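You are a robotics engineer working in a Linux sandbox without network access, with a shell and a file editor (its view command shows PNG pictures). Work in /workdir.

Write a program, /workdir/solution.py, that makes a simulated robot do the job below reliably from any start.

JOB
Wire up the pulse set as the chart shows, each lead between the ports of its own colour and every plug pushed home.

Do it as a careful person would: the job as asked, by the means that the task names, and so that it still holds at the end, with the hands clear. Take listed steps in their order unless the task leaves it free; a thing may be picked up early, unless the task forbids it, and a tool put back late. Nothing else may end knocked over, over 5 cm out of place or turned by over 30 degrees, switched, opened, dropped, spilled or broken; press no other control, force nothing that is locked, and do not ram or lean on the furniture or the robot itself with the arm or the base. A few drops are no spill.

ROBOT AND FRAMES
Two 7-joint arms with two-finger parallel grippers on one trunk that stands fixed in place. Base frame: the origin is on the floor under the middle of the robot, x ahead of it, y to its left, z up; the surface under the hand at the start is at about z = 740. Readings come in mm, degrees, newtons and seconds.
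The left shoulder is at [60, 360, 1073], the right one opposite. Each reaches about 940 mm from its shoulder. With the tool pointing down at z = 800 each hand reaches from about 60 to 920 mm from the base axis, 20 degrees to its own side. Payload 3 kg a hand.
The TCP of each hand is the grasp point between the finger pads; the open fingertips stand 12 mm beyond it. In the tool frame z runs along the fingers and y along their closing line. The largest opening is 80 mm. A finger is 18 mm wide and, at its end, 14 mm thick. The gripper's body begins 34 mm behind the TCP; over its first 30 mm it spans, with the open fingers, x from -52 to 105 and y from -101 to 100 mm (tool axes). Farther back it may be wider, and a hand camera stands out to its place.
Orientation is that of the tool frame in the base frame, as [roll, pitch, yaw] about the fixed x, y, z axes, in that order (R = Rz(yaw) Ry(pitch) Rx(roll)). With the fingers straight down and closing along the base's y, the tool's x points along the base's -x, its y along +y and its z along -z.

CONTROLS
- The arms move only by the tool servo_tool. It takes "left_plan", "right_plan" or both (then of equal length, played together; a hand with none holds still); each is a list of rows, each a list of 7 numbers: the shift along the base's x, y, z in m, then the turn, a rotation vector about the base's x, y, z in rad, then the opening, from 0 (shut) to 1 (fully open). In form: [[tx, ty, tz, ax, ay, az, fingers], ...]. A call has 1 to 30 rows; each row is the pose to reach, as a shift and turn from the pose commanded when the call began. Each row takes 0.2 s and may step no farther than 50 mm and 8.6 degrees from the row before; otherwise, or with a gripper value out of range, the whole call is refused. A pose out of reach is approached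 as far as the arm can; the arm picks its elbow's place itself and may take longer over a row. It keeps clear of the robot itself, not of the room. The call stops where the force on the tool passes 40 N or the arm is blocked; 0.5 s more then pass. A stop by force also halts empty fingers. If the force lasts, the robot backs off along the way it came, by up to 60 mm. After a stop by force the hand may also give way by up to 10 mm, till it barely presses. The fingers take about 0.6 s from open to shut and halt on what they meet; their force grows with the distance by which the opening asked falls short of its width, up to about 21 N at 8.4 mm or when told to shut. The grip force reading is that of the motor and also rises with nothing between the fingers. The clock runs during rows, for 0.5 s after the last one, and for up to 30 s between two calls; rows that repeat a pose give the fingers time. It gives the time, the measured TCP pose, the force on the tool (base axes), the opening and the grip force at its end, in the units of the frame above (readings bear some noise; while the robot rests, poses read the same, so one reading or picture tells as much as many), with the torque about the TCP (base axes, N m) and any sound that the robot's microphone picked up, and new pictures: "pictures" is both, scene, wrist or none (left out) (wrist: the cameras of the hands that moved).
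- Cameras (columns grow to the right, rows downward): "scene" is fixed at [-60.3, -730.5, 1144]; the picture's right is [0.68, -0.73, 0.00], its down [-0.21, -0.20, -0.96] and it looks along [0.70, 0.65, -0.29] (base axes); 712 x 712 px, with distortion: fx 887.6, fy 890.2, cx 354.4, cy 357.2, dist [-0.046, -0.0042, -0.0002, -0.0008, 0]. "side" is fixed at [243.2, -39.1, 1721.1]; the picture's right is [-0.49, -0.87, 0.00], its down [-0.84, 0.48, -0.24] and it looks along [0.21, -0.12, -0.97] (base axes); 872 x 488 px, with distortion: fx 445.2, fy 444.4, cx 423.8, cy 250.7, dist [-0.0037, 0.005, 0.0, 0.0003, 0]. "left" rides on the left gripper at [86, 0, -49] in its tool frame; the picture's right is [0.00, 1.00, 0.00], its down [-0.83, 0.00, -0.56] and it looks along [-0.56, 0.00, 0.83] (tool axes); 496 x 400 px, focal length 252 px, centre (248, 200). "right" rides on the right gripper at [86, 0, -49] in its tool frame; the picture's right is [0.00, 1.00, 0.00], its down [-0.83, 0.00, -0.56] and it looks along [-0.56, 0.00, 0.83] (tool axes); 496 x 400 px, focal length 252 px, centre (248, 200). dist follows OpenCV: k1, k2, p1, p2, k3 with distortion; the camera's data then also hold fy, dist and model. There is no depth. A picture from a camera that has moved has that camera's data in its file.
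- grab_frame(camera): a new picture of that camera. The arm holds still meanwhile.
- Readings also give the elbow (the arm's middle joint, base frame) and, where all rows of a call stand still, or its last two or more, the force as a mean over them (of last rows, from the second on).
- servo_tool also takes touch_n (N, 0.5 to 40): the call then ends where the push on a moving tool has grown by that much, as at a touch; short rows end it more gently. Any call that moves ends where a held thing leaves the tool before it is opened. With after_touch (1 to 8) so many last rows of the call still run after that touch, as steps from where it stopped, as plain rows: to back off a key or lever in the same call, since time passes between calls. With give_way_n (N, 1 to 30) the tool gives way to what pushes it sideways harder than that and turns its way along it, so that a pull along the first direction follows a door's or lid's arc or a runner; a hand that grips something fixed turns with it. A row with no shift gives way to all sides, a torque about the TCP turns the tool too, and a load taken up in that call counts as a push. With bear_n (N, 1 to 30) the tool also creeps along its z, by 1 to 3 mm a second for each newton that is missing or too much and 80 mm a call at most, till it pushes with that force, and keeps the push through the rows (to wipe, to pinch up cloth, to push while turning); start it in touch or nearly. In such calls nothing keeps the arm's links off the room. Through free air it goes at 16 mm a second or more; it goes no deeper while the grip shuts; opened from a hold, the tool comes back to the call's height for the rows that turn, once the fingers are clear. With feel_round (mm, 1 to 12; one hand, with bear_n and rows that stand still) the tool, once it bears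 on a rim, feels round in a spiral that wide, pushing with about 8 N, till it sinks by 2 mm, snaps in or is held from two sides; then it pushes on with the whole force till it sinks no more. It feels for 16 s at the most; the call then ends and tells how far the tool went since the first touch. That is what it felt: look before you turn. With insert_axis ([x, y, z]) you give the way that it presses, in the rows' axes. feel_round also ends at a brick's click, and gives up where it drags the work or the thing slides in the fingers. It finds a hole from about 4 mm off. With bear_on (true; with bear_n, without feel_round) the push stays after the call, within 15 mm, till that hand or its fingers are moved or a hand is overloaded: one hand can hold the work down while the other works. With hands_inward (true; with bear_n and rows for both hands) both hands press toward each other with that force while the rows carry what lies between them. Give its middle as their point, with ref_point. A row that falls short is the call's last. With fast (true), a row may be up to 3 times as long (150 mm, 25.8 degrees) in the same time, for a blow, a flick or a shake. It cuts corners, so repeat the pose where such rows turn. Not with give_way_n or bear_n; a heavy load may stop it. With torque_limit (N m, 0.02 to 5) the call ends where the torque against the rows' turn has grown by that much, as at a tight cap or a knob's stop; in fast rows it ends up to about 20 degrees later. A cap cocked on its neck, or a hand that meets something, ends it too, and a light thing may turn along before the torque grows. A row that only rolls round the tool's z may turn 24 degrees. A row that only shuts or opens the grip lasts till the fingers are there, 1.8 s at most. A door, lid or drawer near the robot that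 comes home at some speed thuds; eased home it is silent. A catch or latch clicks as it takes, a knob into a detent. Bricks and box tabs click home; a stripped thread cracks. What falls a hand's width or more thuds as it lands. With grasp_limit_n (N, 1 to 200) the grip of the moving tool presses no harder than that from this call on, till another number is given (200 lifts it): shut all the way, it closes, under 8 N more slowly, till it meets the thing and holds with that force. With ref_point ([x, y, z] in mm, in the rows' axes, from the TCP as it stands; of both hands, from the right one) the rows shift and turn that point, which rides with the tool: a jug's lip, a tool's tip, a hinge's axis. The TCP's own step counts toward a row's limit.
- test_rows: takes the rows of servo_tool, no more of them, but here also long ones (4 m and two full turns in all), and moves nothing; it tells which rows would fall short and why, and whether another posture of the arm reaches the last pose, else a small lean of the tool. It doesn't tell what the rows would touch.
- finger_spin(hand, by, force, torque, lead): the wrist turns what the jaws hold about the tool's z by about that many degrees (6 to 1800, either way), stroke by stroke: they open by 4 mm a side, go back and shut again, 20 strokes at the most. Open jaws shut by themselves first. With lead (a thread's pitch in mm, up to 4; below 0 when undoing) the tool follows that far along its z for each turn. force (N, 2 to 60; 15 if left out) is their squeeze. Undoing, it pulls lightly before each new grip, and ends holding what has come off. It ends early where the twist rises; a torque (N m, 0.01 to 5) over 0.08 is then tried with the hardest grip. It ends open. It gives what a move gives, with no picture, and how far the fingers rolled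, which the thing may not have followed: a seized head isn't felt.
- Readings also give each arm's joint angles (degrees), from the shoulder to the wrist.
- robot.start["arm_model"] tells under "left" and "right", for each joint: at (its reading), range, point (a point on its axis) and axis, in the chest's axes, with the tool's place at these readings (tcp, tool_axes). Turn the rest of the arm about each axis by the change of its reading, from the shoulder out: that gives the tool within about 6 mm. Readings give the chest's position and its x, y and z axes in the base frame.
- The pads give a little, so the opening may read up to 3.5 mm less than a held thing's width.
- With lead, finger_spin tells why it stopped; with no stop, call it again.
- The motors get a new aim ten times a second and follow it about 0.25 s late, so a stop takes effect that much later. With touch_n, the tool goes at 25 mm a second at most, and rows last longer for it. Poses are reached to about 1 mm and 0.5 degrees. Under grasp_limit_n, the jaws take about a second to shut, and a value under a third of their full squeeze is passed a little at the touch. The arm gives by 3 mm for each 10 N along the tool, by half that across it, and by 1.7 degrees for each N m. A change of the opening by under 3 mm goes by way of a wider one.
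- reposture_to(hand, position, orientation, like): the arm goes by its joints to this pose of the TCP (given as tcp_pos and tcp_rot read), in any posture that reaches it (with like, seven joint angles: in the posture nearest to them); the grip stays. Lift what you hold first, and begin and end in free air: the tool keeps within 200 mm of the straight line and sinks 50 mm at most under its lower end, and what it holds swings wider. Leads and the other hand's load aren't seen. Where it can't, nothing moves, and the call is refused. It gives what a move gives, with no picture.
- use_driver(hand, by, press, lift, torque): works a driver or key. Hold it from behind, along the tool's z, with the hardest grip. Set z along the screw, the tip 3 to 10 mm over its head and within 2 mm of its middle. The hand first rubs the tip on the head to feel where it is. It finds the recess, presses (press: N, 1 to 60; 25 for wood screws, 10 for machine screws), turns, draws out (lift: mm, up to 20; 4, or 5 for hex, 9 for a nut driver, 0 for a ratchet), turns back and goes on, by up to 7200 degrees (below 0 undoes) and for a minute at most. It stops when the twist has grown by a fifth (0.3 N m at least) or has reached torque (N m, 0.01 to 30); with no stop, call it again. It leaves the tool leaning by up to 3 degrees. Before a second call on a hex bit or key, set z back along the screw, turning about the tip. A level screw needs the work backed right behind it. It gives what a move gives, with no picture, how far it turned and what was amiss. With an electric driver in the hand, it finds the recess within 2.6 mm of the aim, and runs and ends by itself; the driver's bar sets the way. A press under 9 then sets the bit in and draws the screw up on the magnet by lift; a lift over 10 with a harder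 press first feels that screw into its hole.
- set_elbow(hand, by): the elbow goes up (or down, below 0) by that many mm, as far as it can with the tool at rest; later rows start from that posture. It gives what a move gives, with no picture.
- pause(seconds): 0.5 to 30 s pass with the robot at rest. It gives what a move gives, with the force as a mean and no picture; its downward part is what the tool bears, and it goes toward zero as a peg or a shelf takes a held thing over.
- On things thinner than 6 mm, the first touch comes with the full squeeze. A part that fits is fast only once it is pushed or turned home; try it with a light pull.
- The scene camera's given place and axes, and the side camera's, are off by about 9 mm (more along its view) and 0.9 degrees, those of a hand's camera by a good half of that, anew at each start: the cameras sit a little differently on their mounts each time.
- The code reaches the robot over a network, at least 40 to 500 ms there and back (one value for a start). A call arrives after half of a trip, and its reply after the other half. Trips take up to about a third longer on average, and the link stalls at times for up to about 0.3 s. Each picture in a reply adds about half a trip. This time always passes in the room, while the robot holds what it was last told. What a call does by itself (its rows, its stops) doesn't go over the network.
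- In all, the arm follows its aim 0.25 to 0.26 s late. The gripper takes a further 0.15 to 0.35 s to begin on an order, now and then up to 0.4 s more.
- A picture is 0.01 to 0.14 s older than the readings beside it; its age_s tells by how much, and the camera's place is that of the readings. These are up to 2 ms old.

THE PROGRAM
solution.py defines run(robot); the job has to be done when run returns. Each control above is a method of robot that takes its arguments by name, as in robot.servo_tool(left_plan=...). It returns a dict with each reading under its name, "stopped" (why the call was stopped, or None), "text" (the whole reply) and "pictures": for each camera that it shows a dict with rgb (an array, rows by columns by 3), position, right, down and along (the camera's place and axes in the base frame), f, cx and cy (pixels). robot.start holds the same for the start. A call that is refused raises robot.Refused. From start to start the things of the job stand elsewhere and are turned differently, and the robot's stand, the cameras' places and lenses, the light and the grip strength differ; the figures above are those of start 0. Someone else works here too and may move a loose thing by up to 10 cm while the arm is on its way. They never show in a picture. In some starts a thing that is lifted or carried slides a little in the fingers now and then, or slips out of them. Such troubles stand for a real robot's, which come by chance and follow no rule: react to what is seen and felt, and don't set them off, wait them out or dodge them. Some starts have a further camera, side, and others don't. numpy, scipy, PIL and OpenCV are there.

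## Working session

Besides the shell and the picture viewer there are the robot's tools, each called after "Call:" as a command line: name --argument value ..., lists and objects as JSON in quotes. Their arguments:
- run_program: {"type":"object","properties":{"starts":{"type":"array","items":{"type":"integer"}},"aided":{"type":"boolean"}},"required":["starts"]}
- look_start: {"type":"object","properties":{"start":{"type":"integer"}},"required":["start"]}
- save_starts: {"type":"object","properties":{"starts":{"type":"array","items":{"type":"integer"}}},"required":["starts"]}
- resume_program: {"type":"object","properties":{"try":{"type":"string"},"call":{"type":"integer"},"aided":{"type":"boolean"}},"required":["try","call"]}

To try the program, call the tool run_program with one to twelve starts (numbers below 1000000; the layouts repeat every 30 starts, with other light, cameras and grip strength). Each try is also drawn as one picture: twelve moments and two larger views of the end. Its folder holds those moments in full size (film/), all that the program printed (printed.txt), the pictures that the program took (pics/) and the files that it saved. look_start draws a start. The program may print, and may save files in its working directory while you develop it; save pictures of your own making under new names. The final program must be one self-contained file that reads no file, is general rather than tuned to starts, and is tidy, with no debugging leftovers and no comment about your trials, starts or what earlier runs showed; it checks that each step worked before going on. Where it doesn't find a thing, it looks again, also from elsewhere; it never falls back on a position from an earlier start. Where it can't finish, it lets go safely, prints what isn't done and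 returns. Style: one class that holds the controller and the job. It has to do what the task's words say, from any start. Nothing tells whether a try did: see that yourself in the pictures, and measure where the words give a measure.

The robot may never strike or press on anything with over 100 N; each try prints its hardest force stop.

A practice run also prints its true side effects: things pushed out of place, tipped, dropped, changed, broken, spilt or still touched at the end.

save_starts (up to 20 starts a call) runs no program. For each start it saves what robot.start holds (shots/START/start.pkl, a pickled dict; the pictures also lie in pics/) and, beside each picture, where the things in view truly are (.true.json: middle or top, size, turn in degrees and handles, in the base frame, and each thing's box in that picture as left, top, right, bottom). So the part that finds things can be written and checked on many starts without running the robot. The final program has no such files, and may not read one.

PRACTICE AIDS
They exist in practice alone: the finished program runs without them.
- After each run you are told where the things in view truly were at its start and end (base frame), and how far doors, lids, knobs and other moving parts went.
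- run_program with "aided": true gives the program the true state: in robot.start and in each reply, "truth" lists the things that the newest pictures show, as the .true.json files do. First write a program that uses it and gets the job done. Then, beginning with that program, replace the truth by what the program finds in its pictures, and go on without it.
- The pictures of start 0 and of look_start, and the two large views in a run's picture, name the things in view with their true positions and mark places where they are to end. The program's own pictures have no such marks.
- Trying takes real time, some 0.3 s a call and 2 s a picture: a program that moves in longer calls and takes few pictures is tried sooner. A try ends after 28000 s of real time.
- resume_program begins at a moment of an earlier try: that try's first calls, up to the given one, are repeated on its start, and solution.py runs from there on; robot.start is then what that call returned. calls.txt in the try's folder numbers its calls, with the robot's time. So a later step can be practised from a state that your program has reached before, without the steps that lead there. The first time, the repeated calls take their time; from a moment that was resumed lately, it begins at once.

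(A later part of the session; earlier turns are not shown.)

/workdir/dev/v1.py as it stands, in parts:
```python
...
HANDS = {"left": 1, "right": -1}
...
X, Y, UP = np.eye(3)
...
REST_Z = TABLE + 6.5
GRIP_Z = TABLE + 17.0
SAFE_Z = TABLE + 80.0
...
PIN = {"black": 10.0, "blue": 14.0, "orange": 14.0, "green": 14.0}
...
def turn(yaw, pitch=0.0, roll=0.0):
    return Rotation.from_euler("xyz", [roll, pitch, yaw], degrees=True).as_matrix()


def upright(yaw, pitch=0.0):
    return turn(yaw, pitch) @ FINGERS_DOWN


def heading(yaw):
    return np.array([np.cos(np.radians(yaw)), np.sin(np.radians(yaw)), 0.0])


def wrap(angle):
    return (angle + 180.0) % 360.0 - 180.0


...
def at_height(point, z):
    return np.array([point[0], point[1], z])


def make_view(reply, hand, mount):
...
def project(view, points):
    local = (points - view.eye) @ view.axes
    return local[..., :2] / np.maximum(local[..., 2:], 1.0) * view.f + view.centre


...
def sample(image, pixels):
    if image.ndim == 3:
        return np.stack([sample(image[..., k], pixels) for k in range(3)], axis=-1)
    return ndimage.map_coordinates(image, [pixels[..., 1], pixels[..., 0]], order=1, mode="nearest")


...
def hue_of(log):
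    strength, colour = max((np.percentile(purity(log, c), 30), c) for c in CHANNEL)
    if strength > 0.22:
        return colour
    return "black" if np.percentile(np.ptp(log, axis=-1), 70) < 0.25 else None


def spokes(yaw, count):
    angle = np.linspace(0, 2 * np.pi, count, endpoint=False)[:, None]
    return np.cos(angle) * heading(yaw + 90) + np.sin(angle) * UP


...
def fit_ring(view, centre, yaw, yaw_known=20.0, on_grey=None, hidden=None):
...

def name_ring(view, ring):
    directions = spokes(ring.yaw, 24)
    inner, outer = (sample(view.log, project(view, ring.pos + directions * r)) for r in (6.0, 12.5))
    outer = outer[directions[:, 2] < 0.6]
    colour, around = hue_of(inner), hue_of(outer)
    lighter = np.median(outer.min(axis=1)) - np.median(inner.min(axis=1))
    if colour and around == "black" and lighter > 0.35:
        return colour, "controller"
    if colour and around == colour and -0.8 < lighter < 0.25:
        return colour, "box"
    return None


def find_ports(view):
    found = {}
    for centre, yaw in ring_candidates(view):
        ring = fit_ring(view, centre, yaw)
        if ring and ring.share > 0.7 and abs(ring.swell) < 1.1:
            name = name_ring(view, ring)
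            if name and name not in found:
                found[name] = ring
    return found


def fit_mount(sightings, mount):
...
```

View /workdir/dev/z.png

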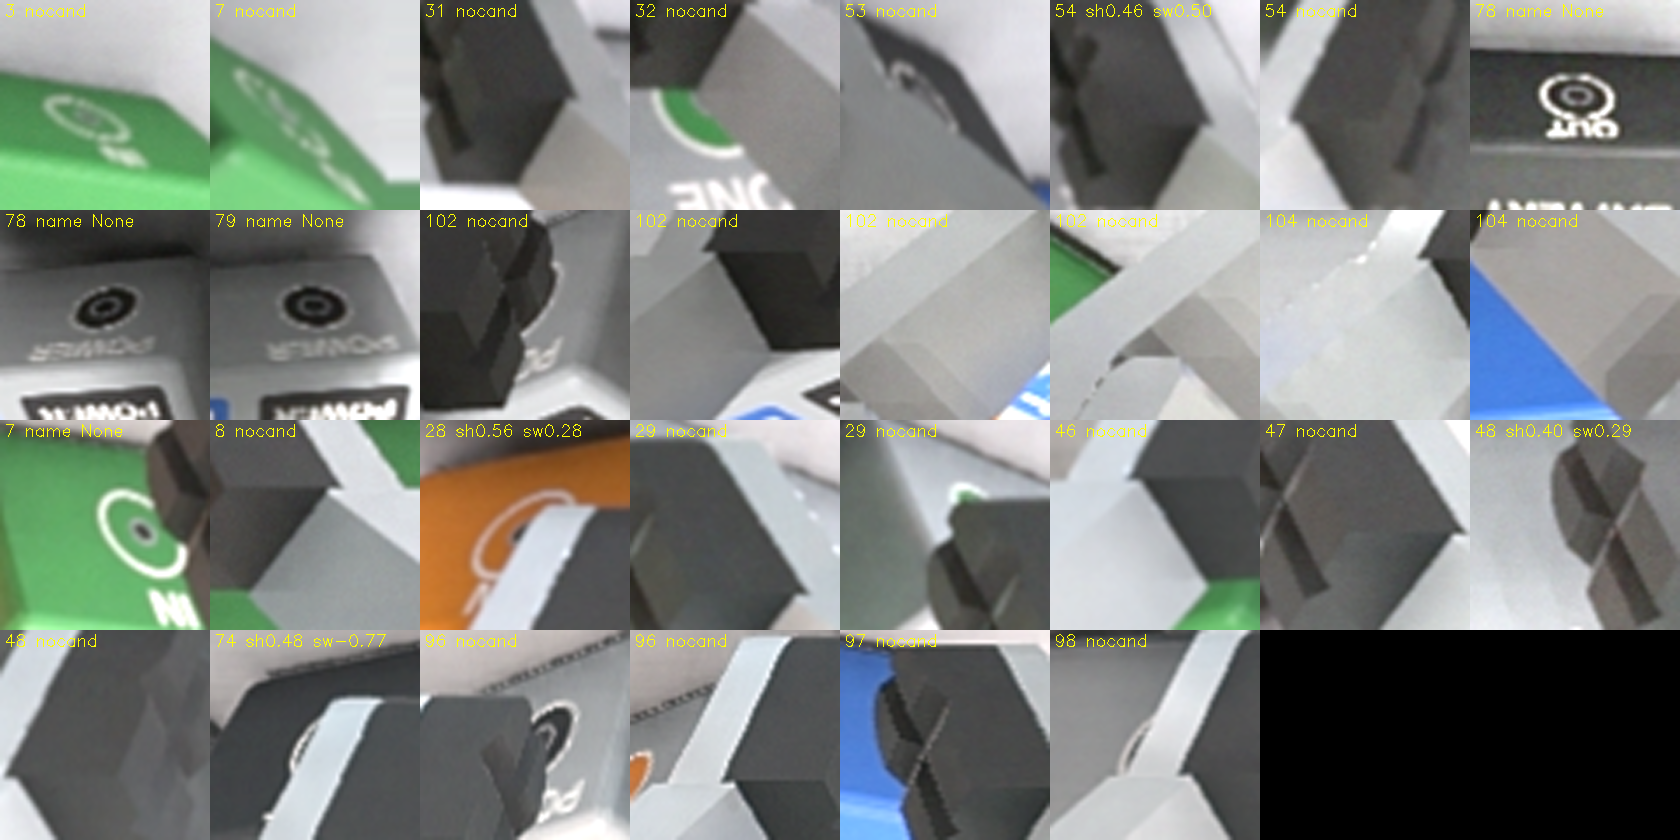

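```bash
cd /workdir; python3 - <<'E'
s=open('dev/v1.py').read()
s=s.replace('''return "black" if np.percentile(np.ptp(log, axis=-1), 70) < 0.25 else None''','''return "black" if np.ptp(log.mean(axis=0)) < 0.22 else None''')
a=s.index("def name_ring"); b=s.index("def find_ports")
s=s[:a]+'''def name_ring(view, ring):
    directions = spokes(ring.yaw, 24)
    collar, inner, outer = (sample(view.log, project(view, ring.pos + directions * r)) for r in (2.9, 6.0, 12.5))
    outer = outer[directions[:, 2] < 0.6]
    colour, around = hue_of(inner), hue_of(outer)
    collar, inner, outer = (np.median(log.min(axis=1)) for log in (collar, inner, outer))
    if colour is None or collar < inner + (0.1 if ring.distance < 220 else -0.05):
        return None
    if around == "black" and outer > inner + 0.35:
        return colour, "controller"
    if around == colour and -0.8 < outer - inner < 0.25:
        return colour, "box"
    return None


'''+s[b:]
open('dev/v1.py','w').write(s)
E
cat > dev/logwrap.py <<'E'


import pickle as _pickle
import traceback as _tb


class _Logged:
    def __init__(self, robot):
        self._r, self.start, self.Refused, self.log = robot, robot.start, robot.Refused, [("start", robot.start)]

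    def __getattr__(self, name):
        def call(**kw):
            r = getattr(self._r, name)(**kw)
            tag = ">".join(f.name for f in _tb.extract_stack()[:-1] if f.name in vars(PulseSet))
            r["_kw"] = kw
            self.log.append((tag, r))
            for h in HANDS:
                if (h + "_plan" in kw or kw.get("hand") == h) and h + "_tcp_pos" in r:
                    opts = {k: v for k, v in kw.items() if not k.endswith("_plan") and v != "none"}
                    print("   #%d" % (len(self.log) - 1), ">".join(tag.split(">")[-3:]), r["time_s"], h[0], r[h + "_tcp_pos"], r[h + "_tcp_rot"], "F",
                          r.get(h + "_mean force", r[h + "_wrist_force"]), "o", r[h + "_opening"], opts or "")
            extra = [l[:200] for l in r["text"].split("\n") if not l.startswith(("time_s", "left_", "right_", "chest", "truth", "left joints", "right joints"))]
            if extra:
                print("        !", extra)
            return r
        return call


_plain_run = run


def run(robot):
    logged = _Logged(robot)
    try:
        _plain_run(logged)
    finally:
        for _, r in logged.log:
            for p in (r.get("pictures") or {}).values():
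                if "rgb" in p:
                    p["png"] = cv2.imencode(".png", p.pop("rgb"))[1]
        _pickle.dump(logged.log, open("log.pkl", "wb"))
        print("\n" + "." * 1600)
E
cat > dev/ld.py <<'E'
import pickle,cv2,glob
def load(run):
    L=pickle.load(open(f'/workdir/runs/{run}/log.pkl','rb'))
    for _,r in L:
        r.setdefault('pictures',{})
        for p in r['pictures'].values():
            if 'png' in p: p['rgb']=cv2.imdecode(p.pop('png'),1)
    return L
def runs(*pats):
    return [f.split('/')[-2] for p in pats for f in sorted(glob.glob(f'/workdir/runs/{p}/log.pkl'))]
E
cat > dev/j1.py <<'E'


class PulseSet:
    def __init__(self, robot):
        self.robot = robot
        self.now = robot.start
        self.aim = {h: self.pose(h) for h in HANDS}
        self.opening = {h: 80.0 for h in HANDS}
        self.mount = {h: np.zeros(6) for h in HANDS}
        self.ports = {}

    def pose(self, hand):
        return np.array(self.now[hand + "_tcp_pos"]), turn(*self.now[hand + "_tcp_rot"][::-1])

    def move(self, hand, pos=None, rot=None, opening=None, step=30.0, rest=1, look=False, **options):
        if opening is not None:
            self.opening[hand] = opening
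        from_pos, from_rot = self.aim[hand]
        pos = from_pos if pos is None else np.array(pos, float)
        rot = from_rot if rot is None else rot
        whole = np.r_[(pos - from_pos) / 1000, Rotation.from_matrix(rot @ from_rot.T).as_rotvec()]
        count = int(np.ceil(max(np.linalg.norm(pos - from_pos) / step, np.linalg.norm(whole[3:]) / 0.12, 1)))
        count = min(count, 30 - rest)
        rows = [[*map(float, whole * min(k / count, 1)), self.opening[hand] / 80] for k in range(1, count + rest + 1)]
        self.now = self.robot.servo_tool(**{hand + "_plan": rows}, pictures="wrist" if look else "none", **options)
        self.aim[hand] = self.pose(hand) if self.now["stopped"] else (pos, rot)
        print("        err", (self.pose(hand)[0] - pos).round(1))
        return make_view(self.now, hand, self.mount[hand]) if look else None

    def look(self, hand, pos=None, rot=None, **kw):
        return self.move(hand, pos, rot, rest=2, look=True, **kw)

    def park(self, hand):
        self.move(hand, [420, HANDS[hand] * 480, 960], upright(0))

    def truth(self, name):
        return [t for t in self.now["truth"] if t["name"] == name]

    def plugs(self, colour):
        return [SimpleNamespace(pos=np.array(t["centre"]) - heading(t["yaw"] + 90) * (PIN[colour] / 2 - 6), yaw=wrap(t["yaw"] + 90))
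                for t in self.truth(colour + " plug")]

    def calibrate(self, hand, name):
        port = self.ports[name]
        seen = []
        for dyaw, back, z in ((0, 80, 860), (-35, 25, 820), (0, 25, 820), (35, 25, 820)):
            yaw = port.yaw + dyaw
            seen += find_ports(self.look(hand, at_height(port.pos - back * heading(yaw), z), upright(yaw))).items()
        seen = [(n, r) for n, r in seen if np.linalg.norm(r.pos - np.median([q.pos for m, q in seen if m == n], axis=0)) < 15]
        self.mount[hand], worst = fit_mount(seen, self.mount[hand])
        print("MOUNT", hand, self.mount[hand].round(2), worst, len(seen))

    def run(self):
        for hand in HANDS:
            self.park(hand)
        for hand, side in HANDS.items():
            for x, y in ((470, 280), (470, 90), (570, 90), (570, 280)):
                view = self.look(hand, [x, side * y, 890], upright(0, 8))
                for name, ring in find_ports(view).items():
                    if name not in self.ports or ring.distance < self.ports[name].distance:
                        self.ports[name] = ring
            print("PORTS", {n: (r.pos[:2].round(), round(r.yaw)) for n, r in self.ports.items()})
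            self.calibrate(hand, min((n for n in self.ports if n[1] == "controller"), key=lambda n: -side * self.ports[n].pos[1]))
            self.park(hand)
        last = None
        for colour in ("green", "orange", "black", "blue"):
            hand = "left" if colour in ("black", "blue") else "right"
            if last and last != hand:
                self.park(last)
            last = hand
            self.look(hand, [520, 150 * HANDS[hand], 890], upright(0, 8), opening=80)
            plugs = sorted(self.plugs(colour), key=lambda p: HANDS[hand] * p.pos[1])
            self.connect(hand, colour, plugs[0], "controller")
            self.look(hand, [520, 150 * HANDS[hand], 890], upright(0, 8), opening=80)
            self.connect(hand, colour, min(self.plugs(colour), key=lambda p: p.pos[2]), "box")
        self.look(hand, [520, 0, 1000], upright(0, 8), opening=80)

    def connect(self, hand, colour, plug, kind):
        print("CONNECT", colour, kind, plug)
        u = heading(plug.yaw)
        self.look(hand, at_height(plug.pos + 45 * u, SAFE_Z), upright(plug.yaw), opening=80)
        plug = min(self.plugs(colour), key=lambda p: np.linalg.norm(p.pos - plug.pos))
        self.look(hand, at_height(plug.pos, SAFE_Z), upright(plug.yaw), opening=24)
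        plug = min(self.plugs(colour), key=lambda p: np.linalg.norm(p.pos - plug.pos))
        self.look(hand, at_height(plug.pos, GRIP_Z + 26), upright(plug.yaw))
        self.move(hand, at_height(plug.pos, GRIP_Z - 1), step=5, touch_n=4)
        self.move(hand, opening=0)
        self.look(hand)
        pos, rot = self.pose(hand)
        tip = np.array([-((plug.pos - pos) @ heading(plug.yaw) + 15 + PIN[colour]), 0, pos[2] - REST_Z])
        print("TIP", tip)
        self.look(hand, at_height(pos, SAFE_Z - 5))
        port = self.ports[colour, kind]
        view = self.look(hand, at_height(port.pos - 75 * heading(port.yaw), SAFE_Z - 5), upright(port.yaw), step=20)
        found = find_ports(view)
        if (colour, kind) not in found:
            print("PORT NOT SEEN")
        port = found.get((colour, kind), port)
        rot = upright(port.yaw)
        fix = np.zeros(3)
        for gap in (30, 18, 10, 4):
            u = heading(port.yaw)
            want = port.pos - gap * u - rot @ tip
            view = self.look(hand, want + fix, rot, step=8)
            ring = fit_ring(view, port.pos, port.yaw, 1.0, on_grey=kind == "controller") if gap > 5 else None
            if ring:
                print("        ring", (ring.pos - port.pos).round(2), round(ring.yaw - port.yaw, 2), ring.share, round(ring.swell, 2))
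                if ring.share > 0.5:
                    port = ring
            fix += 0.8 * (want + rot @ tip - (view.pos + view.rot @ tip))
        print("GAP", ((view.pos + view.rot @ tip - port.pos) @ turn(port.yaw)).round(2))
        base = port.pos - rot @ tip + fix
        box = "pulse controller" if kind == "controller" else dict(black="battery pack", blue="blue palm pad", orange="orange palm pad", green="tone speaker")[colour]

        def state(tag):
            p = min(self.plugs(colour), key=lambda p: np.linalg.norm(p.pos - self.pose(hand)[0]))
            for t in self.truth(box):
                depth = (p.pos - t["centre"]) @ heading(t["yaw"] + 90) + t["size"][1] / 2 + 15
                print("STATE", tag, "short of home %.1f" % -depth, t["centre"], t["yaw"] + 90, "in hand", ((p.pos - self.pose(hand)[0]) @ turn(port.yaw)).round(1), "SNAP" * ("snap" in self.now["text"]))
        state("before")
        self.look(hand, base + 5 * u, step=2)
        state("entered")
        for k, (over, down) in enumerate(((3, 0), (6, 1.2), (9, 2.4), (12, 3.5))):
            self.look(hand, base + (PIN[colour] + over) * u - down * UP, step=3)
            state("push%d" % k)
            if "snap" in self.now["text"]:
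                break
        print("RESULT", colour, kind, k if "snap" in self.now["text"] else "FAIL")
        self.look(hand, base + (PIN[colour] - 3) * u, step=2)
        state("pulled")
        self.move(hand, opening=22)
        self.look(hand, at_height(self.aim[hand][0], SAFE_Z))
        state("left")


def run(robot):
    PulseSet(robot).run()
E
cat dev/v1.py dev/j1.py dev/logwrap.py > solution.py
```

```text
(no output)
```

Call:
run_program --starts '[0,3,4,7]' --aided true

```text
start 0: the program ran to its end; ended at 418 s after 183 calls; force stops 0; side effects: none; picture: runs/007_start0/film.png
truly, at the start (base frame, mm): black lead middle [455.0, 14.0, 743.0]; black plug middle [534.0, -53.0, 746.0], turned -103.0 degrees; black plug middle [556.0, 38.0, 746.0], turned -103.0 degrees; blue lead middle [342.0, 54.0, 742.0]; blue plug middle [465.0, -95.0, 746.0], turned -101.0 degrees; blue plug middle [511.0, 149.0, 746.0], turned -101.0 degrees; orange lead middle [399.0, -288.0, 742.0]; orange plug middle [531.0, -146.0, 746.0], turned -83.0 degrees; orange plug middle [561.0, -394.0, 746.0], turned -83.0 degrees; green lead middle [392.0, -270.0, 743.0]; green plug middle [472.0, -200.0, 746.0], turned -75.0 degrees; green plug middle [495.0, -290.0, 746.0], turned -75.0 degrees; tone speaker middle [625.0, -274.0, 765.0], turned -100.0 degrees; orange palm pad middle [700.0, -404.0, 770.0], turned -94.0 degrees; battery pack middle [678.0, 46.0, 763.0], turned -92.0 degrees; blue palm pad middle [717.0, 164.0, 770.0], turned -80.0 degrees
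truly, at the end (base frame, mm): black lead middle [528.0, -91.0, 776.0]; black plug middle [602.0, -52.0, 766.0], turned -84.0 degrees; black plug middle [619.0, -136.0, 796.0], turned 3.0 degrees; blue lead middle [342.0, 54.0, 742.0]; blue plug middle [465.0, -95.0, 746.0], turned -101.0 degrees; blue plug middle [511.0, 149.0, 746.0], turned -101.0 degrees; orange lead middle [470.0, -276.0, 745.0]; orange plug middle [615.0, -143.0, 766.0], turned -84.0 degrees; orange plug middle [620.0, -397.0, 746.0], turned -91.0 degrees; green lead middle [502.0, -207.0, 749.0]; green plug middle [619.0, -189.0, 766.0], turned -84.0 degrees; green plug middle [568.0, -258.0, 746.0], turned -94.0 degrees; tone speaker middle [639.0, -276.0, 765.0], turned -100.0 degrees; orange palm pad middle [715.0, -405.0, 770.0], turned -95.0 degrees
] F [0.07, 0.12, 0.18] o 0.1 {'pictures': 'wrist'}
        err [-181.5   25.7  151.3]
   #179 connect>look>move 409.9 l [468.3, 118.8, 923.1] [-179.8, 0.2, -169.5] F [0.21, -0.16, 0.0] o 0.1 {'pictures': 'wrist'}
        err [-181.8   26.   151.2]
RESULT blue box FAIL
   #180 connect>look>move 412.7 l [453.6, 115.2, 926.4] [-179.8, 0.2, -169.5] F [0.08, -0.32, 0.07] o 0.1 {'pictures': 'wrist'}
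        err [-181.8   25.1  151. ]
   #181 run>connect>move 414.2 l [453.5, 115.1, 926.4] [-179.8, 0.2, -169.5] F [0.04, 0.27, 0.08] o 21.8 
        err [-181.9   25.   151. ]
   #182 connect>look>move 415.6 l [453.1, 117.0, 970.4] [-179.8, 0.2, -169.5] F [-0.46, -0.15, 0.03] o 21.8 {'pictures': 'wrist'}
        err [-182.3   26.9  150.4]
   #183 run>look>move 418.3 l [336.1, 24.6, 1150.4] [-179.8, -7.9, 179.9] F [-0.28, 0.07, 0.26] o 80.1 {'pictures': 'wrist'}
        err [-183.9   24.6  150.4]

................................................................................................................................................................................................................................................................................................................................................................................................................................................................................................................................................................................................................................................................................................................................................................................................................................................................................................................................................................................................................................................................................................................................................................................................................................................................................................................................................................................................................................................................................................................................................................................................................................................................

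start 3: the program ran to its end; ended at 404 s after 185 calls; force stops 0; side effects: none; picture: runs/007_start3/film.png
truly, at the start (base frame, mm): black lead middle [504.0, 4.0, 744.0]; black plug middle [604.0, -23.0, 746.0], turned -79.0 degrees; black plug middle [585.0, 68.0, 746.0], turned -78.0 degrees; blue lead middle [528.0, 109.0, 742.0]; blue plug middle [683.0, -8.0, 746.0], turned -87.0 degrees; blue plug middle [670.0, 241.0, 746.0], turned -87.0 degrees; orange lead middle [533.0, -167.0, 742.0]; orange plug middle [681.0, -43.0, 746.0], turned -90.0 degrees; orange plug middle [681.0, -292.0, 746.0], turned -90.0 degrees; green lead middle [598.0, -186.0, 743.0]; green plug middle [700.0, -159.0, 746.0], turned -101.0 degrees; green plug middle [682.0, -250.0, 746.0], turned -101.0 degrees; blue palm pad middle [806.0, 263.0, 770.0], turned -67.0 degrees; yellow peg middle [520.0, 391.0, 761.0], turned 90.0 degrees; orange palm pad middle [803.0, -294.0, 770.0], turned -81.0 degrees; blue peg middle [480.0, 391.0, 761.0], turned 90.0 degrees
truly, at the end (base frame, mm): black lead middle [616.0, 146.0, 743.0]; black plug middle [548.0, 34.0, 746.0], turned 174.0 degrees; black plug middle [752.0, 118.0, 746.0], turned -117.0 degrees; blue lead middle [536.0, 195.0, 742.0]; blue plug middle [603.0, 213.0, 746.0], turned -44.0 degrees; blue plug middle [738.0, 219.0, 746.0], turned -97.0 degrees; orange lead middle [567.0, -258.0, 745.0]; orange plug middle [721.0, -308.0, 766.0], turned -81.0 degrees; orange plug middle [681.0, -292.0, 746.0], turned -90.0 degrees; green lead middle [661.0, -143.0, 749.0]; green plug middle [768.0, -102.0, 766.0], turned -88.0 degrees; green plug middle [742.0, -193.0, 746.0], turned -89.0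 degrees; pulse controller middle [836.0, -31.0, 765.0], turned -88.0 degrees; tone speaker middle [818.0, -183.0, 765.0], turned -83.0 degrees; battery pack middle [845.0, 131.0, 763.0], turned -83.0 degrees
   err [-0.4 -0.7 -0.6]
STATE push3 short of home 13.5 [830.0, 275.0, 770.0] 26.0 in hand [-0.4 -0.2 -9.8] 
RESULT blue box FAIL
   #182 connect>look>move 397.1 l [734.9, 223.8, 774.5] [179.9, 0.0, -156.5] F [0.05, 0.12, -0.37] o 12.2 {'pictures': 'wrist'}
        err [-0.2 -0.9 -0.4]
STATE pulled short of home 27.8 [830.0, 275.0, 770.0] 26.0 in hand [ 0.1 -0.3 -9.5] 
   #183 run>connect>move 398.6 l [734.9, 223.8, 774.5] [179.9, 0.0, -156.5] F [-0.15, 0.28, 0.2] o 21.9 
        err [-0.2 -0.9 -0.4]
   #184 connect>look>move 400.1 l [736.3, 223.6, 819.5] [179.9, 0.0, -156.5] F [-0.13, -0.14, 0.16] o 21.9 {'pictures': 'wrist'}
        err [ 1.2 -1.1 -0.5]
STATE left short of home 28.1 [830.0, 275.0, 770.0] 26.0 in hand [ -1.1  -4.4 -73.5] 
   #185 run>look>move 403.6 l [520.6, 1.2, 1000.9] [179.9, -8.1, 180.0] F [-0.31, -0.29, 0.2] o 79.8 {'pictures': 'wrist'}
        err [0.6 1.2 0.9]

............................................................................................................................................................................................................................................................................................................................................................................................................................................................................................................................................................................................................................................................................................................................................................................................................................................................................................................................................................................................................................................................................................................................................................................................................................................................................................................................................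....................................................................................................................................................................................................................................................................................................................

start 4: the program ran to its end; ended at 472 s after 186 calls; force stops 0; side effects: none; picture: runs/007_start4/film.png
truly, at the start (base frame, mm): black lead middle [363.0, 151.0, 743.0]; black plug middle [453.0, 101.0, 746.0], turned -92.0 degrees; black plug middle [457.0, 194.0, 746.0], turned -92.0 degrees; blue lead middle [317.0, 129.0, 743.0]; blue plug middle [495.0, 57.0, 746.0], turned -79.0 degrees; blue plug middle [421.0, 292.0, 746.0], turned -72.0 degrees; orange lead middle [313.0, -101.0, 743.0]; orange plug middle [473.0, 4.0, 746.0], turned -94.0 degrees; orange plug middle [446.0, -242.0, 746.0], turned -97.0 degrees; green lead middle [299.0, 23.0, 745.0]; green plug middle [391.0, 71.0, 746.0], turned -92.0 degrees; green plug middle [396.0, -23.0, 746.0], turned -90.0 degrees; blue palm pad middle [615.0, 302.0, 770.0], turned -90.0 degrees; battery pack middle [589.0, 196.0, 763.0], turned -80.0 degrees; yellow peg middle [320.0, 441.0, 761.0], turned 90.0 degrees; tone speaker middle [618.0, -136.0, 765.0], turned -94.0 degrees
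truly, at the end (base frame, mm): black lead middle [448.0, 124.0, 753.0]; black plug middle [560.0, 98.0, 766.0], turned -96.0 degrees; black plug middle [513.0, 183.0, 766.0], turned -78.0 degrees; blue lead middle [393.0, 142.0, 746.0]; blue plug middle [531.0, 45.0, 746.0], turned -81.0 degrees; blue plug middle [534.0, 301.0, 766.0], turned -90.0 degrees; orange lead middle [415.0, -102.0, 745.0]; orange plug middle [550.0, 6.0, 766.0], turned -96.0 degrees; orange plug middle [573.0, -235.0, 746.0], turned -97.0 degrees; green lead middle [434.0, -25.0, 762.0]; green plug middle [542.0, -39.0, 766.0], turned -97.0 degrees; green plug middle [495.0, -62.0, 751.0], turned 45.0 degrees; pulse controller middle [623.0, 21.0, 765.0], turned -97.0 degrees; tone speaker middle [618.0, -136.0, 765.0], turned -94.0 degrees; battery pack middle [588.0, 197.0, 763.0], turned -80.0 degrees; wiring chart middle [828.0, 41.0, 873.0], turned -85.0 degrees
 -2.2  3.9]
STATE push3 short of home -0.0 [626.0, 302.0, 770.0] 0.0 in hand [  2.5  -0.2 -10.9] SNAP
RESULT blue box 3
   #183 connect>look>move 464.4 l [530.1, 300.9, 777.4] [-179.9, 0.0, -179.7] F [2.72, 0.58, -0.14] o 12.4 {'pictures': 'wrist'}
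        err [-1.4 -2.4  0.9]
STATE pulled short of home 0.0 [613.0, 302.0, 770.0] 1.0 in hand [  2.9   0.1 -11.4] 
   #184 run>connect>move 466.3 l [529.3, 301.2, 777.1] [-179.9, 0.0, -179.7] F [1.06, -0.21, -0.21] o 22.2 
        err [-2.2 -2.1  0.6]
   #185 connect>look>move 468.1 l [528.4, 302.2, 821.0] [-179.9, 0.0, -179.7] F [-0.12, 0.45, 0.54] o 22.2 {'pictures': 'wrist'}
        err [-3.1 -1.1  1. ]
STATE left short of home -0.0 [613.0, 302.0, 770.0] 0.0 in hand [  4.6  -1.2 -55. ] 
   #186 run>look>move 472.1 l [515.0, -0.2, 999.6] [-180.0, -8.1, -179.8] F [0.02, -0.36, 0.15] o 79.9 {'pictures': 'wrist'}
        err [-5.  -0.2 -0.4]

................................................................................................................................................................................................................................................................................................................................................................................................................................................................................................................................................................................................................................................................................................................................................................................................................................................................................................................................................................................................................................................................................................................................................................................................................................................................................................................................................................................................................................................................................................................................................................................................................................................................

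start 7: the program ran to its end; ended at 419 s after 189 calls; force stops 0; side effects: none; picture: runs/007_start7/film.png
truly, at the start (base frame, mm): black lead middle [482.0, 103.0, 743.0]; black plug middle [563.0, 40.0, 746.0], turned -101.0 degrees; black plug middle [581.0, 131.0, 746.0], turned -101.0 degrees; blue lead middle [372.0, 47.0, 742.0]; blue plug middle [540.0, -49.0, 746.0], turned -80.0 degrees; blue plug middle [495.0, 196.0, 746.0], turned -80.0 degrees; orange lead middle [458.0, -207.0, 742.0]; orange plug middle [612.0, -90.0, 746.0], turned -93.0 degrees; orange plug middle [601.0, -339.0, 746.0], turned -93.0 degrees; green lead middle [516.0, -220.0, 743.0]; green plug middle [603.0, -161.0, 746.0], turned -82.0 degrees; green plug middle [616.0, -253.0, 746.0], turned -82.0 degrees; orange palm pad middle [717.0, -341.0, 770.0], turned -95.0 degrees; tone speaker middle [731.0, -224.0, 765.0], turned -84.0 degrees; blue palm pad middle [727.0, 206.0, 770.0], turned -84.0 degrees; battery pack middle [725.0, 86.0, 763.0], turned -92.0 degrees
truly, at the end (base frame, mm): black lead middle [536.0, 110.0, 748.0]; black plug middle [646.0, 90.0, 766.0], turned -93.0 degrees; black plug middle [604.0, 145.0, 746.0], turned -102.0 degrees; blue lead middle [446.0, 127.0, 746.0]; blue plug middle [645.0, 197.0, 765.0], turned -83.0 degrees; blue plug middle [495.0, 196.0, 746.0], turned -80.0 degrees; orange lead middle [483.0, -289.0, 745.0]; orange plug middle [636.0, -334.0, 766.0], turned -95.0 degrees; orange plug middle [600.0, -339.0, 746.0], turned -92.0 degrees; green lead middle [582.0, -187.0, 749.0]; green plug middle [678.0, -138.0, 766.0], turned -84.0 degrees; green plug middle [673.0, -219.0, 746.0],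 turned -81.0 degrees; battery pack middle [723.0, 86.0, 763.0], turned -93.0 degrees; pulse controller middle [740.0, -62.0, 765.0], turned -84.0 degrees; blue palm pad middle [728.0, 207.0, 770.0], turned -83.0 degrees; orange palm pad middle [718.0, -341.0, 770.0], turned -95.0 degrees
t'}
        err [-0.4  0.3  2.5]
STATE push3 short of home 3.6 [742.0, 208.0, 770.0] 7.0 in hand [ 0.5 -0.3 -8.9] 
RESULT blue box FAIL
   #186 connect>look>move 412.8 l [644.4, 196.8, 773.4] [180.0, -0.2, -173.3] F [1.5, 0.75, -1.84] o 12.2 {'pictures': 'wrist'}
        err [ 0.4  0.7 -0.5]
STATE pulled short of home 4.6 [728.0, 207.0, 770.0] 7.0 in hand [-0.4  0.1 -9.4] 
   #187 run>connect>move 414.2 l [644.1, 196.7, 774.4] [180.0, -0.2, -173.3] F [0.59, 0.15, -1.05] o 22.5 
        err [0.1 0.6 0.5]
   #188 connect>look>move 415.6 l [644.4, 196.5, 820.3] [180.0, -0.2, -173.3] F [0.02, 0.09, -0.09] o 22.5 {'pictures': 'wrist'}
        err [0.4 0.4 0.3]
STATE left short of home 4.6 [728.0, 207.0, 770.0] 7.0 in hand [ -0.3   0.4 -55.3] 
   #189 run>look>move 418.9 l [520.2, 0.8, 1000.4] [179.9, -7.9, 179.8] F [-0.52, -0.05, 0.26] o 80.0 {'pictures': 'wrist'}
        err [0.2 0.8 0.4]

...........................................................................................................................................................................................................................................................................................................................................................................................................................................................................................................................................................................................................................................................................................................................................................................................................................................................................................................................................................................................................................................................................................................................................................................................................................................................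.....................................................................................................................................................................................................................................................................................................................................................................................................
```

```bash
cd /workdir; for f in runs/007*/printed.txt; do echo $f; grep -E "MOUNT|CONNECT|RESULT|GAP|NOT SEEN|!" $f | cut -c1-200; done
```

```text
runs/007_start0/printed.txt
MOUNT left [-2.71 -0.34 -3.75  0.5   0.01 -0.04] 0.15317334225918144 14
MOUNT right [ 6.01  0.39 -4.23 -0.04 -0.03 -0.03] 0.30066009631007407 17
CONNECT green controller namespace(pos=array([ 471.03407417, -200.25881905,  746.        ]), yaw=15.0)
PORT NOT SEEN
GAP [-3.5   0.21  0.75]
        ! ['heard: snap']
RESULT green controller 2
CONNECT green box namespace(pos=array([ 508.2686463 , -300.31800164,  746.        ]), yaw=-43.0)
PORT NOT SEEN
GAP [-2.98  0.49 -0.05]
RESULT green box FAIL
CONNECT orange controller namespace(pos=array([ 530.00745385, -146.12186934,  746.        ]), yaw=7.0)
PORT NOT SEEN
GAP [-4.06 -0.58 -0.1 ]
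        ! ['heard: snap']
RESULT orange controller 0
CONNECT orange box namespace(pos=array([ 560.00745385, -394.12186934,  746.        ]), yaw=7.0)
PORT NOT SEEN
GAP [-3.84  0.15  0.75]
RESULT orange box FAIL
CONNECT black controller namespace(pos=array([534.97437006, -53.22495105, 746.        ]), yaw=-13.0)
PORT NOT SEEN
GAP [-3.61 -0.1   0.14]
        ! ['heard: snap']
RESULT black controller 0
CONNECT black box namespace(pos=array([557.,  35., 746.]), yaw=0.0)
        ! ['left hand out of reach, approached as far as the arm can: row 12 (row 12: the arm is stretched; short by 7.0 mm and 0.0 degrees)']
PORT NOT SEEN
        ! ['left hand out of reach, approached as far as the arm can: row 1 (row 1: the arm is stretched; short by 5.0 mm and 0.0 degrees)']
        ! ['left hand out of reach, approached as far as the arm can: row 1 (row 1: the arm is stretched; short by 6.0 mm and 0.0 degrees)']
        ! ['left hand out of reach, approached as far as the arm can: row 1 (row 1: the arm is stretched; short by 7.0 mm and 0.0 degrees)']
        ! ['left hand out of reach, approached as far as the arm can: row 1 (row 1: the arm is stretched; short by 7.0 mm and 0.0 degrees)']
GAP [-51.19   7.06  34.24]
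        ! ['left hand out of reach, approached as far as the arm can: row 3 (row 3: the arm is stretched; short by 3.0 mm and 0.0 degrees)']
        ! ['left hand out of reach, approached as far as the arm can: row 2 (row 2: the arm is stretched; short by 4.0 mm and 0.0 degrees)']
        ! ['left hand out of reach, approached as far as the arm can: row 1 (row 1: the arm is stretched; short by 4.0 mm and 0.0 degrees)']
RESULT black box FAIL
CONNECT blue controller namespace(pos=array([464.01837282, -94.809191  , 746.        ]), yaw=-11.0)
PORT NOT SEEN
GAP [-4.54  0.92  1.94]
RESULT blue controller FAIL
CONNECT blue box namespace(pos=array([464.01837282, -94.809191  , 746.        ]), yaw=-11.0)
PORT NOT SEEN
GAP [-7.21  0.37  1.44]
RESULT blue box FAIL
runs/007_start3/printed.txt
MOUNT left [0.05 2.52 0.92 0.22 0.14 0.04] 0.08222901616159371 4
MOUNT right [ 1.33 -0.29  0.64  0.45 -0.54 -0.18] 0.1782652791985294 15
CONNECT green controller namespace(pos=array([ 699.01837282, -158.809191  ,  746.        ]), yaw=-11.0)
PORT NOT SEEN
GAP [-3.2   0.73  0.  ]
        ! ['heard: snap']
RESULT green controller 0
CONNECT green box namespace(pos=array([ 683.12538029, -246.51519038,  746.        ]), yaw=-29.0)
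PORT NOT SEEN
GAP [-3.28 -0.34  0.05]
RESULT green box FAIL
CONNECT orange controller namespace(pos=array([680., -43., 746.]), yaw=0.0)
PORT NOT SEEN
GAP [-5.56  0.23 -0.15]
RESULT orange controller FAIL
CONNECT orange box namespace(pos=array([742.00060917, -44.9651005 , 746.        ]), yaw=-2.0)
PORT NOT SEEN
GAP [-3.67 -0.17 -0.25]
        ! ['heard: snap']
RESULT orange box 1
CONNECT black controller namespace(pos=array([604.98162718, -22.809191  , 746.        ]), yaw=11.0)
PORT NOT SEEN
GAP [-3.99  0.16  1.19]
RESULT black controller FAIL
CONNECT black box namespace(pos=array([567.65605903,  83.24529042, 746.        ]), yaw=-49.0)
PORT NOT SEEN
GAP [-5.21 -0.05  0.11]
RESULT black box FAIL
CONNECT blue controller namespace(pos=array([682.00060917,  -8.0348995 , 746.        ]), yaw=2.0)
PORT NOT SEEN
GAP [-4.17  0.55  0.35]
RESULT blue controller FAIL
CONNECT blue box namespace(pos=array([669.00243595, 240.06975647, 747.        ]), yaw=-4.0)
PORT NOT SEEN
GAP [-3.92 -0.64  1.55]
RESULT blue box FAIL
runs/007_start4/printed.txt
MOUNT left [-1.17 -0.04  6.04 -0.6  -0.34 -0.02] 0.1983263698688694 14
MOUNT right [  5.68   0.79 -10.01  -0.25  -0.4    0.39] 0.12497945363612709 15
CONNECT green controller namespace(pos=array([390.00060917,  71.0348995 , 746.        ]), yaw=-2.0)
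PORT NOT SEEN
GAP [-5.14  0.83  0.05]
RESULT green controller FAIL
CONNECT green box namespace(pos=array([472.7076283 , -30.95630476, 746.        ]), yaw=73.0)
        ! ["stopped in row 5 (right hand): the force on the tool changed by as much as was asked; the commanded pose now lies on the row's line, as far along as the tool got"]
PORT NOT SEEN
GAP [-4.07 -0.05 -0.15]
RESULT green box FAIL
CONNECT orange controller namespace(pos=array([472.00243595,   4.06975647, 746.        ]), yaw=-4.0)
PORT NOT SEEN
GAP [-3.84  0.02  0.  ]
        ! ['heard: snap']
RESULT orange controller 2
CONNECT orange box namespace(pos=array([ 445.00745385, -241.87813066,  746.        ]), yaw=-7.0)
PORT NOT SEEN
GAP [-3.33 -0.4   0.5 ]
RESULT orange box FAIL
CONNECT black controller namespace(pos=array([453.99939083, 100.9651005 , 746.        ]), yaw=-2.0)
PORT NOT SEEN
GAP [-4.17 -0.31  0.29]
        ! ['heard: snap']
RESULT black controller 1
CONNECT black box namespace(pos=array([459.97437006, 194.22495105, 746.        ]), yaw=13.0)
PORT NOT SEEN
GAP [-3.82 -0.09  0.1 ]
        ! ['heard: snap']
RESULT black box 2
CONNECT blue controller namespace(pos=array([509.05448142,  59.67443185, 746.        ]), yaw=19.0)
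PORT NOT SEEN
GAP [-4.04 -0.21 -0.2 ]
RESULT blue controller FAIL
CONNECT blue box namespace(pos=array([420.04894348, 291.69098301, 746.        ]), yaw=18.0)
PORT NOT SEEN
GAP [-3.41  0.96 -0.13]
        ! ['heard: snap']
RESULT blue box 3
runs/007_start7/printed.txt
MOUNT left [ 5.46 -3.3   1.1  -0.66  0.3  -0.21] 0.21555327379696215 17
MOUNT right [-6.5  -5.13  4.69  0.33  0.12  0.41] 0.18340221733741005 15
CONNECT green controller namespace(pos=array([ 602.00973193, -161.1391731 ,  746.        ]), yaw=8.0)
PORT NOT SEEN
GAP [-3.5   0.   -0.25]
        ! ['heard: snap']
RESULT green controller 2
CONNECT green box namespace(pos=array([ 616.0038053 , -249.91284426,  746.        ]), yaw=-5.0)
PORT NOT SEEN
GAP [-4.2   0.24  0.15]
RESULT green box FAIL
CONNECT orange controller namespace(pos=array([611.00137047, -89.94766404, 746.        ]), yaw=-3.0)
PORT NOT SEEN
GAP [-4.11 -0.12  0.05]
RESULT orange controller FAIL
CONNECT orange box namespace(pos=array([646.00060917, -84.0348995 , 746.        ]), yaw=2.0)
PORT NOT SEEN
GAP [-3.86 -0.41  0.35]
RESULT orange box FAIL
CONNECT black controller namespace(pos=array([563.98162718,  39.809191  , 746.        ]), yaw=-11.0)
PORT NOT SEEN
GAP [-3.59 -0.04 -0.61]
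RESULT black controller FAIL
CONNECT black box namespace(pos=array([637.98162718,   5.190809  , 746.        ]), yaw=11.0)
PORT NOT SEEN
GAP [-3.76  0.05  0.11]
        ! ['heard: snap']
RESULT black box 3
CONNECT blue controller namespace(pos=array([539.01519225, -49.17364818, 746.        ]), yaw=10.0)
PORT NOT SEEN
GAP [-4.29 -0.74 -0.7 ]
RESULT blue controller FAIL
CONNECT blue box namespace(pos=array([642.0038053 , -35.08715574, 746.        ]), yaw=5.0)
PORT NOT SEEN
GAP [-4.63  0.49  0.4 ]
RESULT blue box FAIL
```

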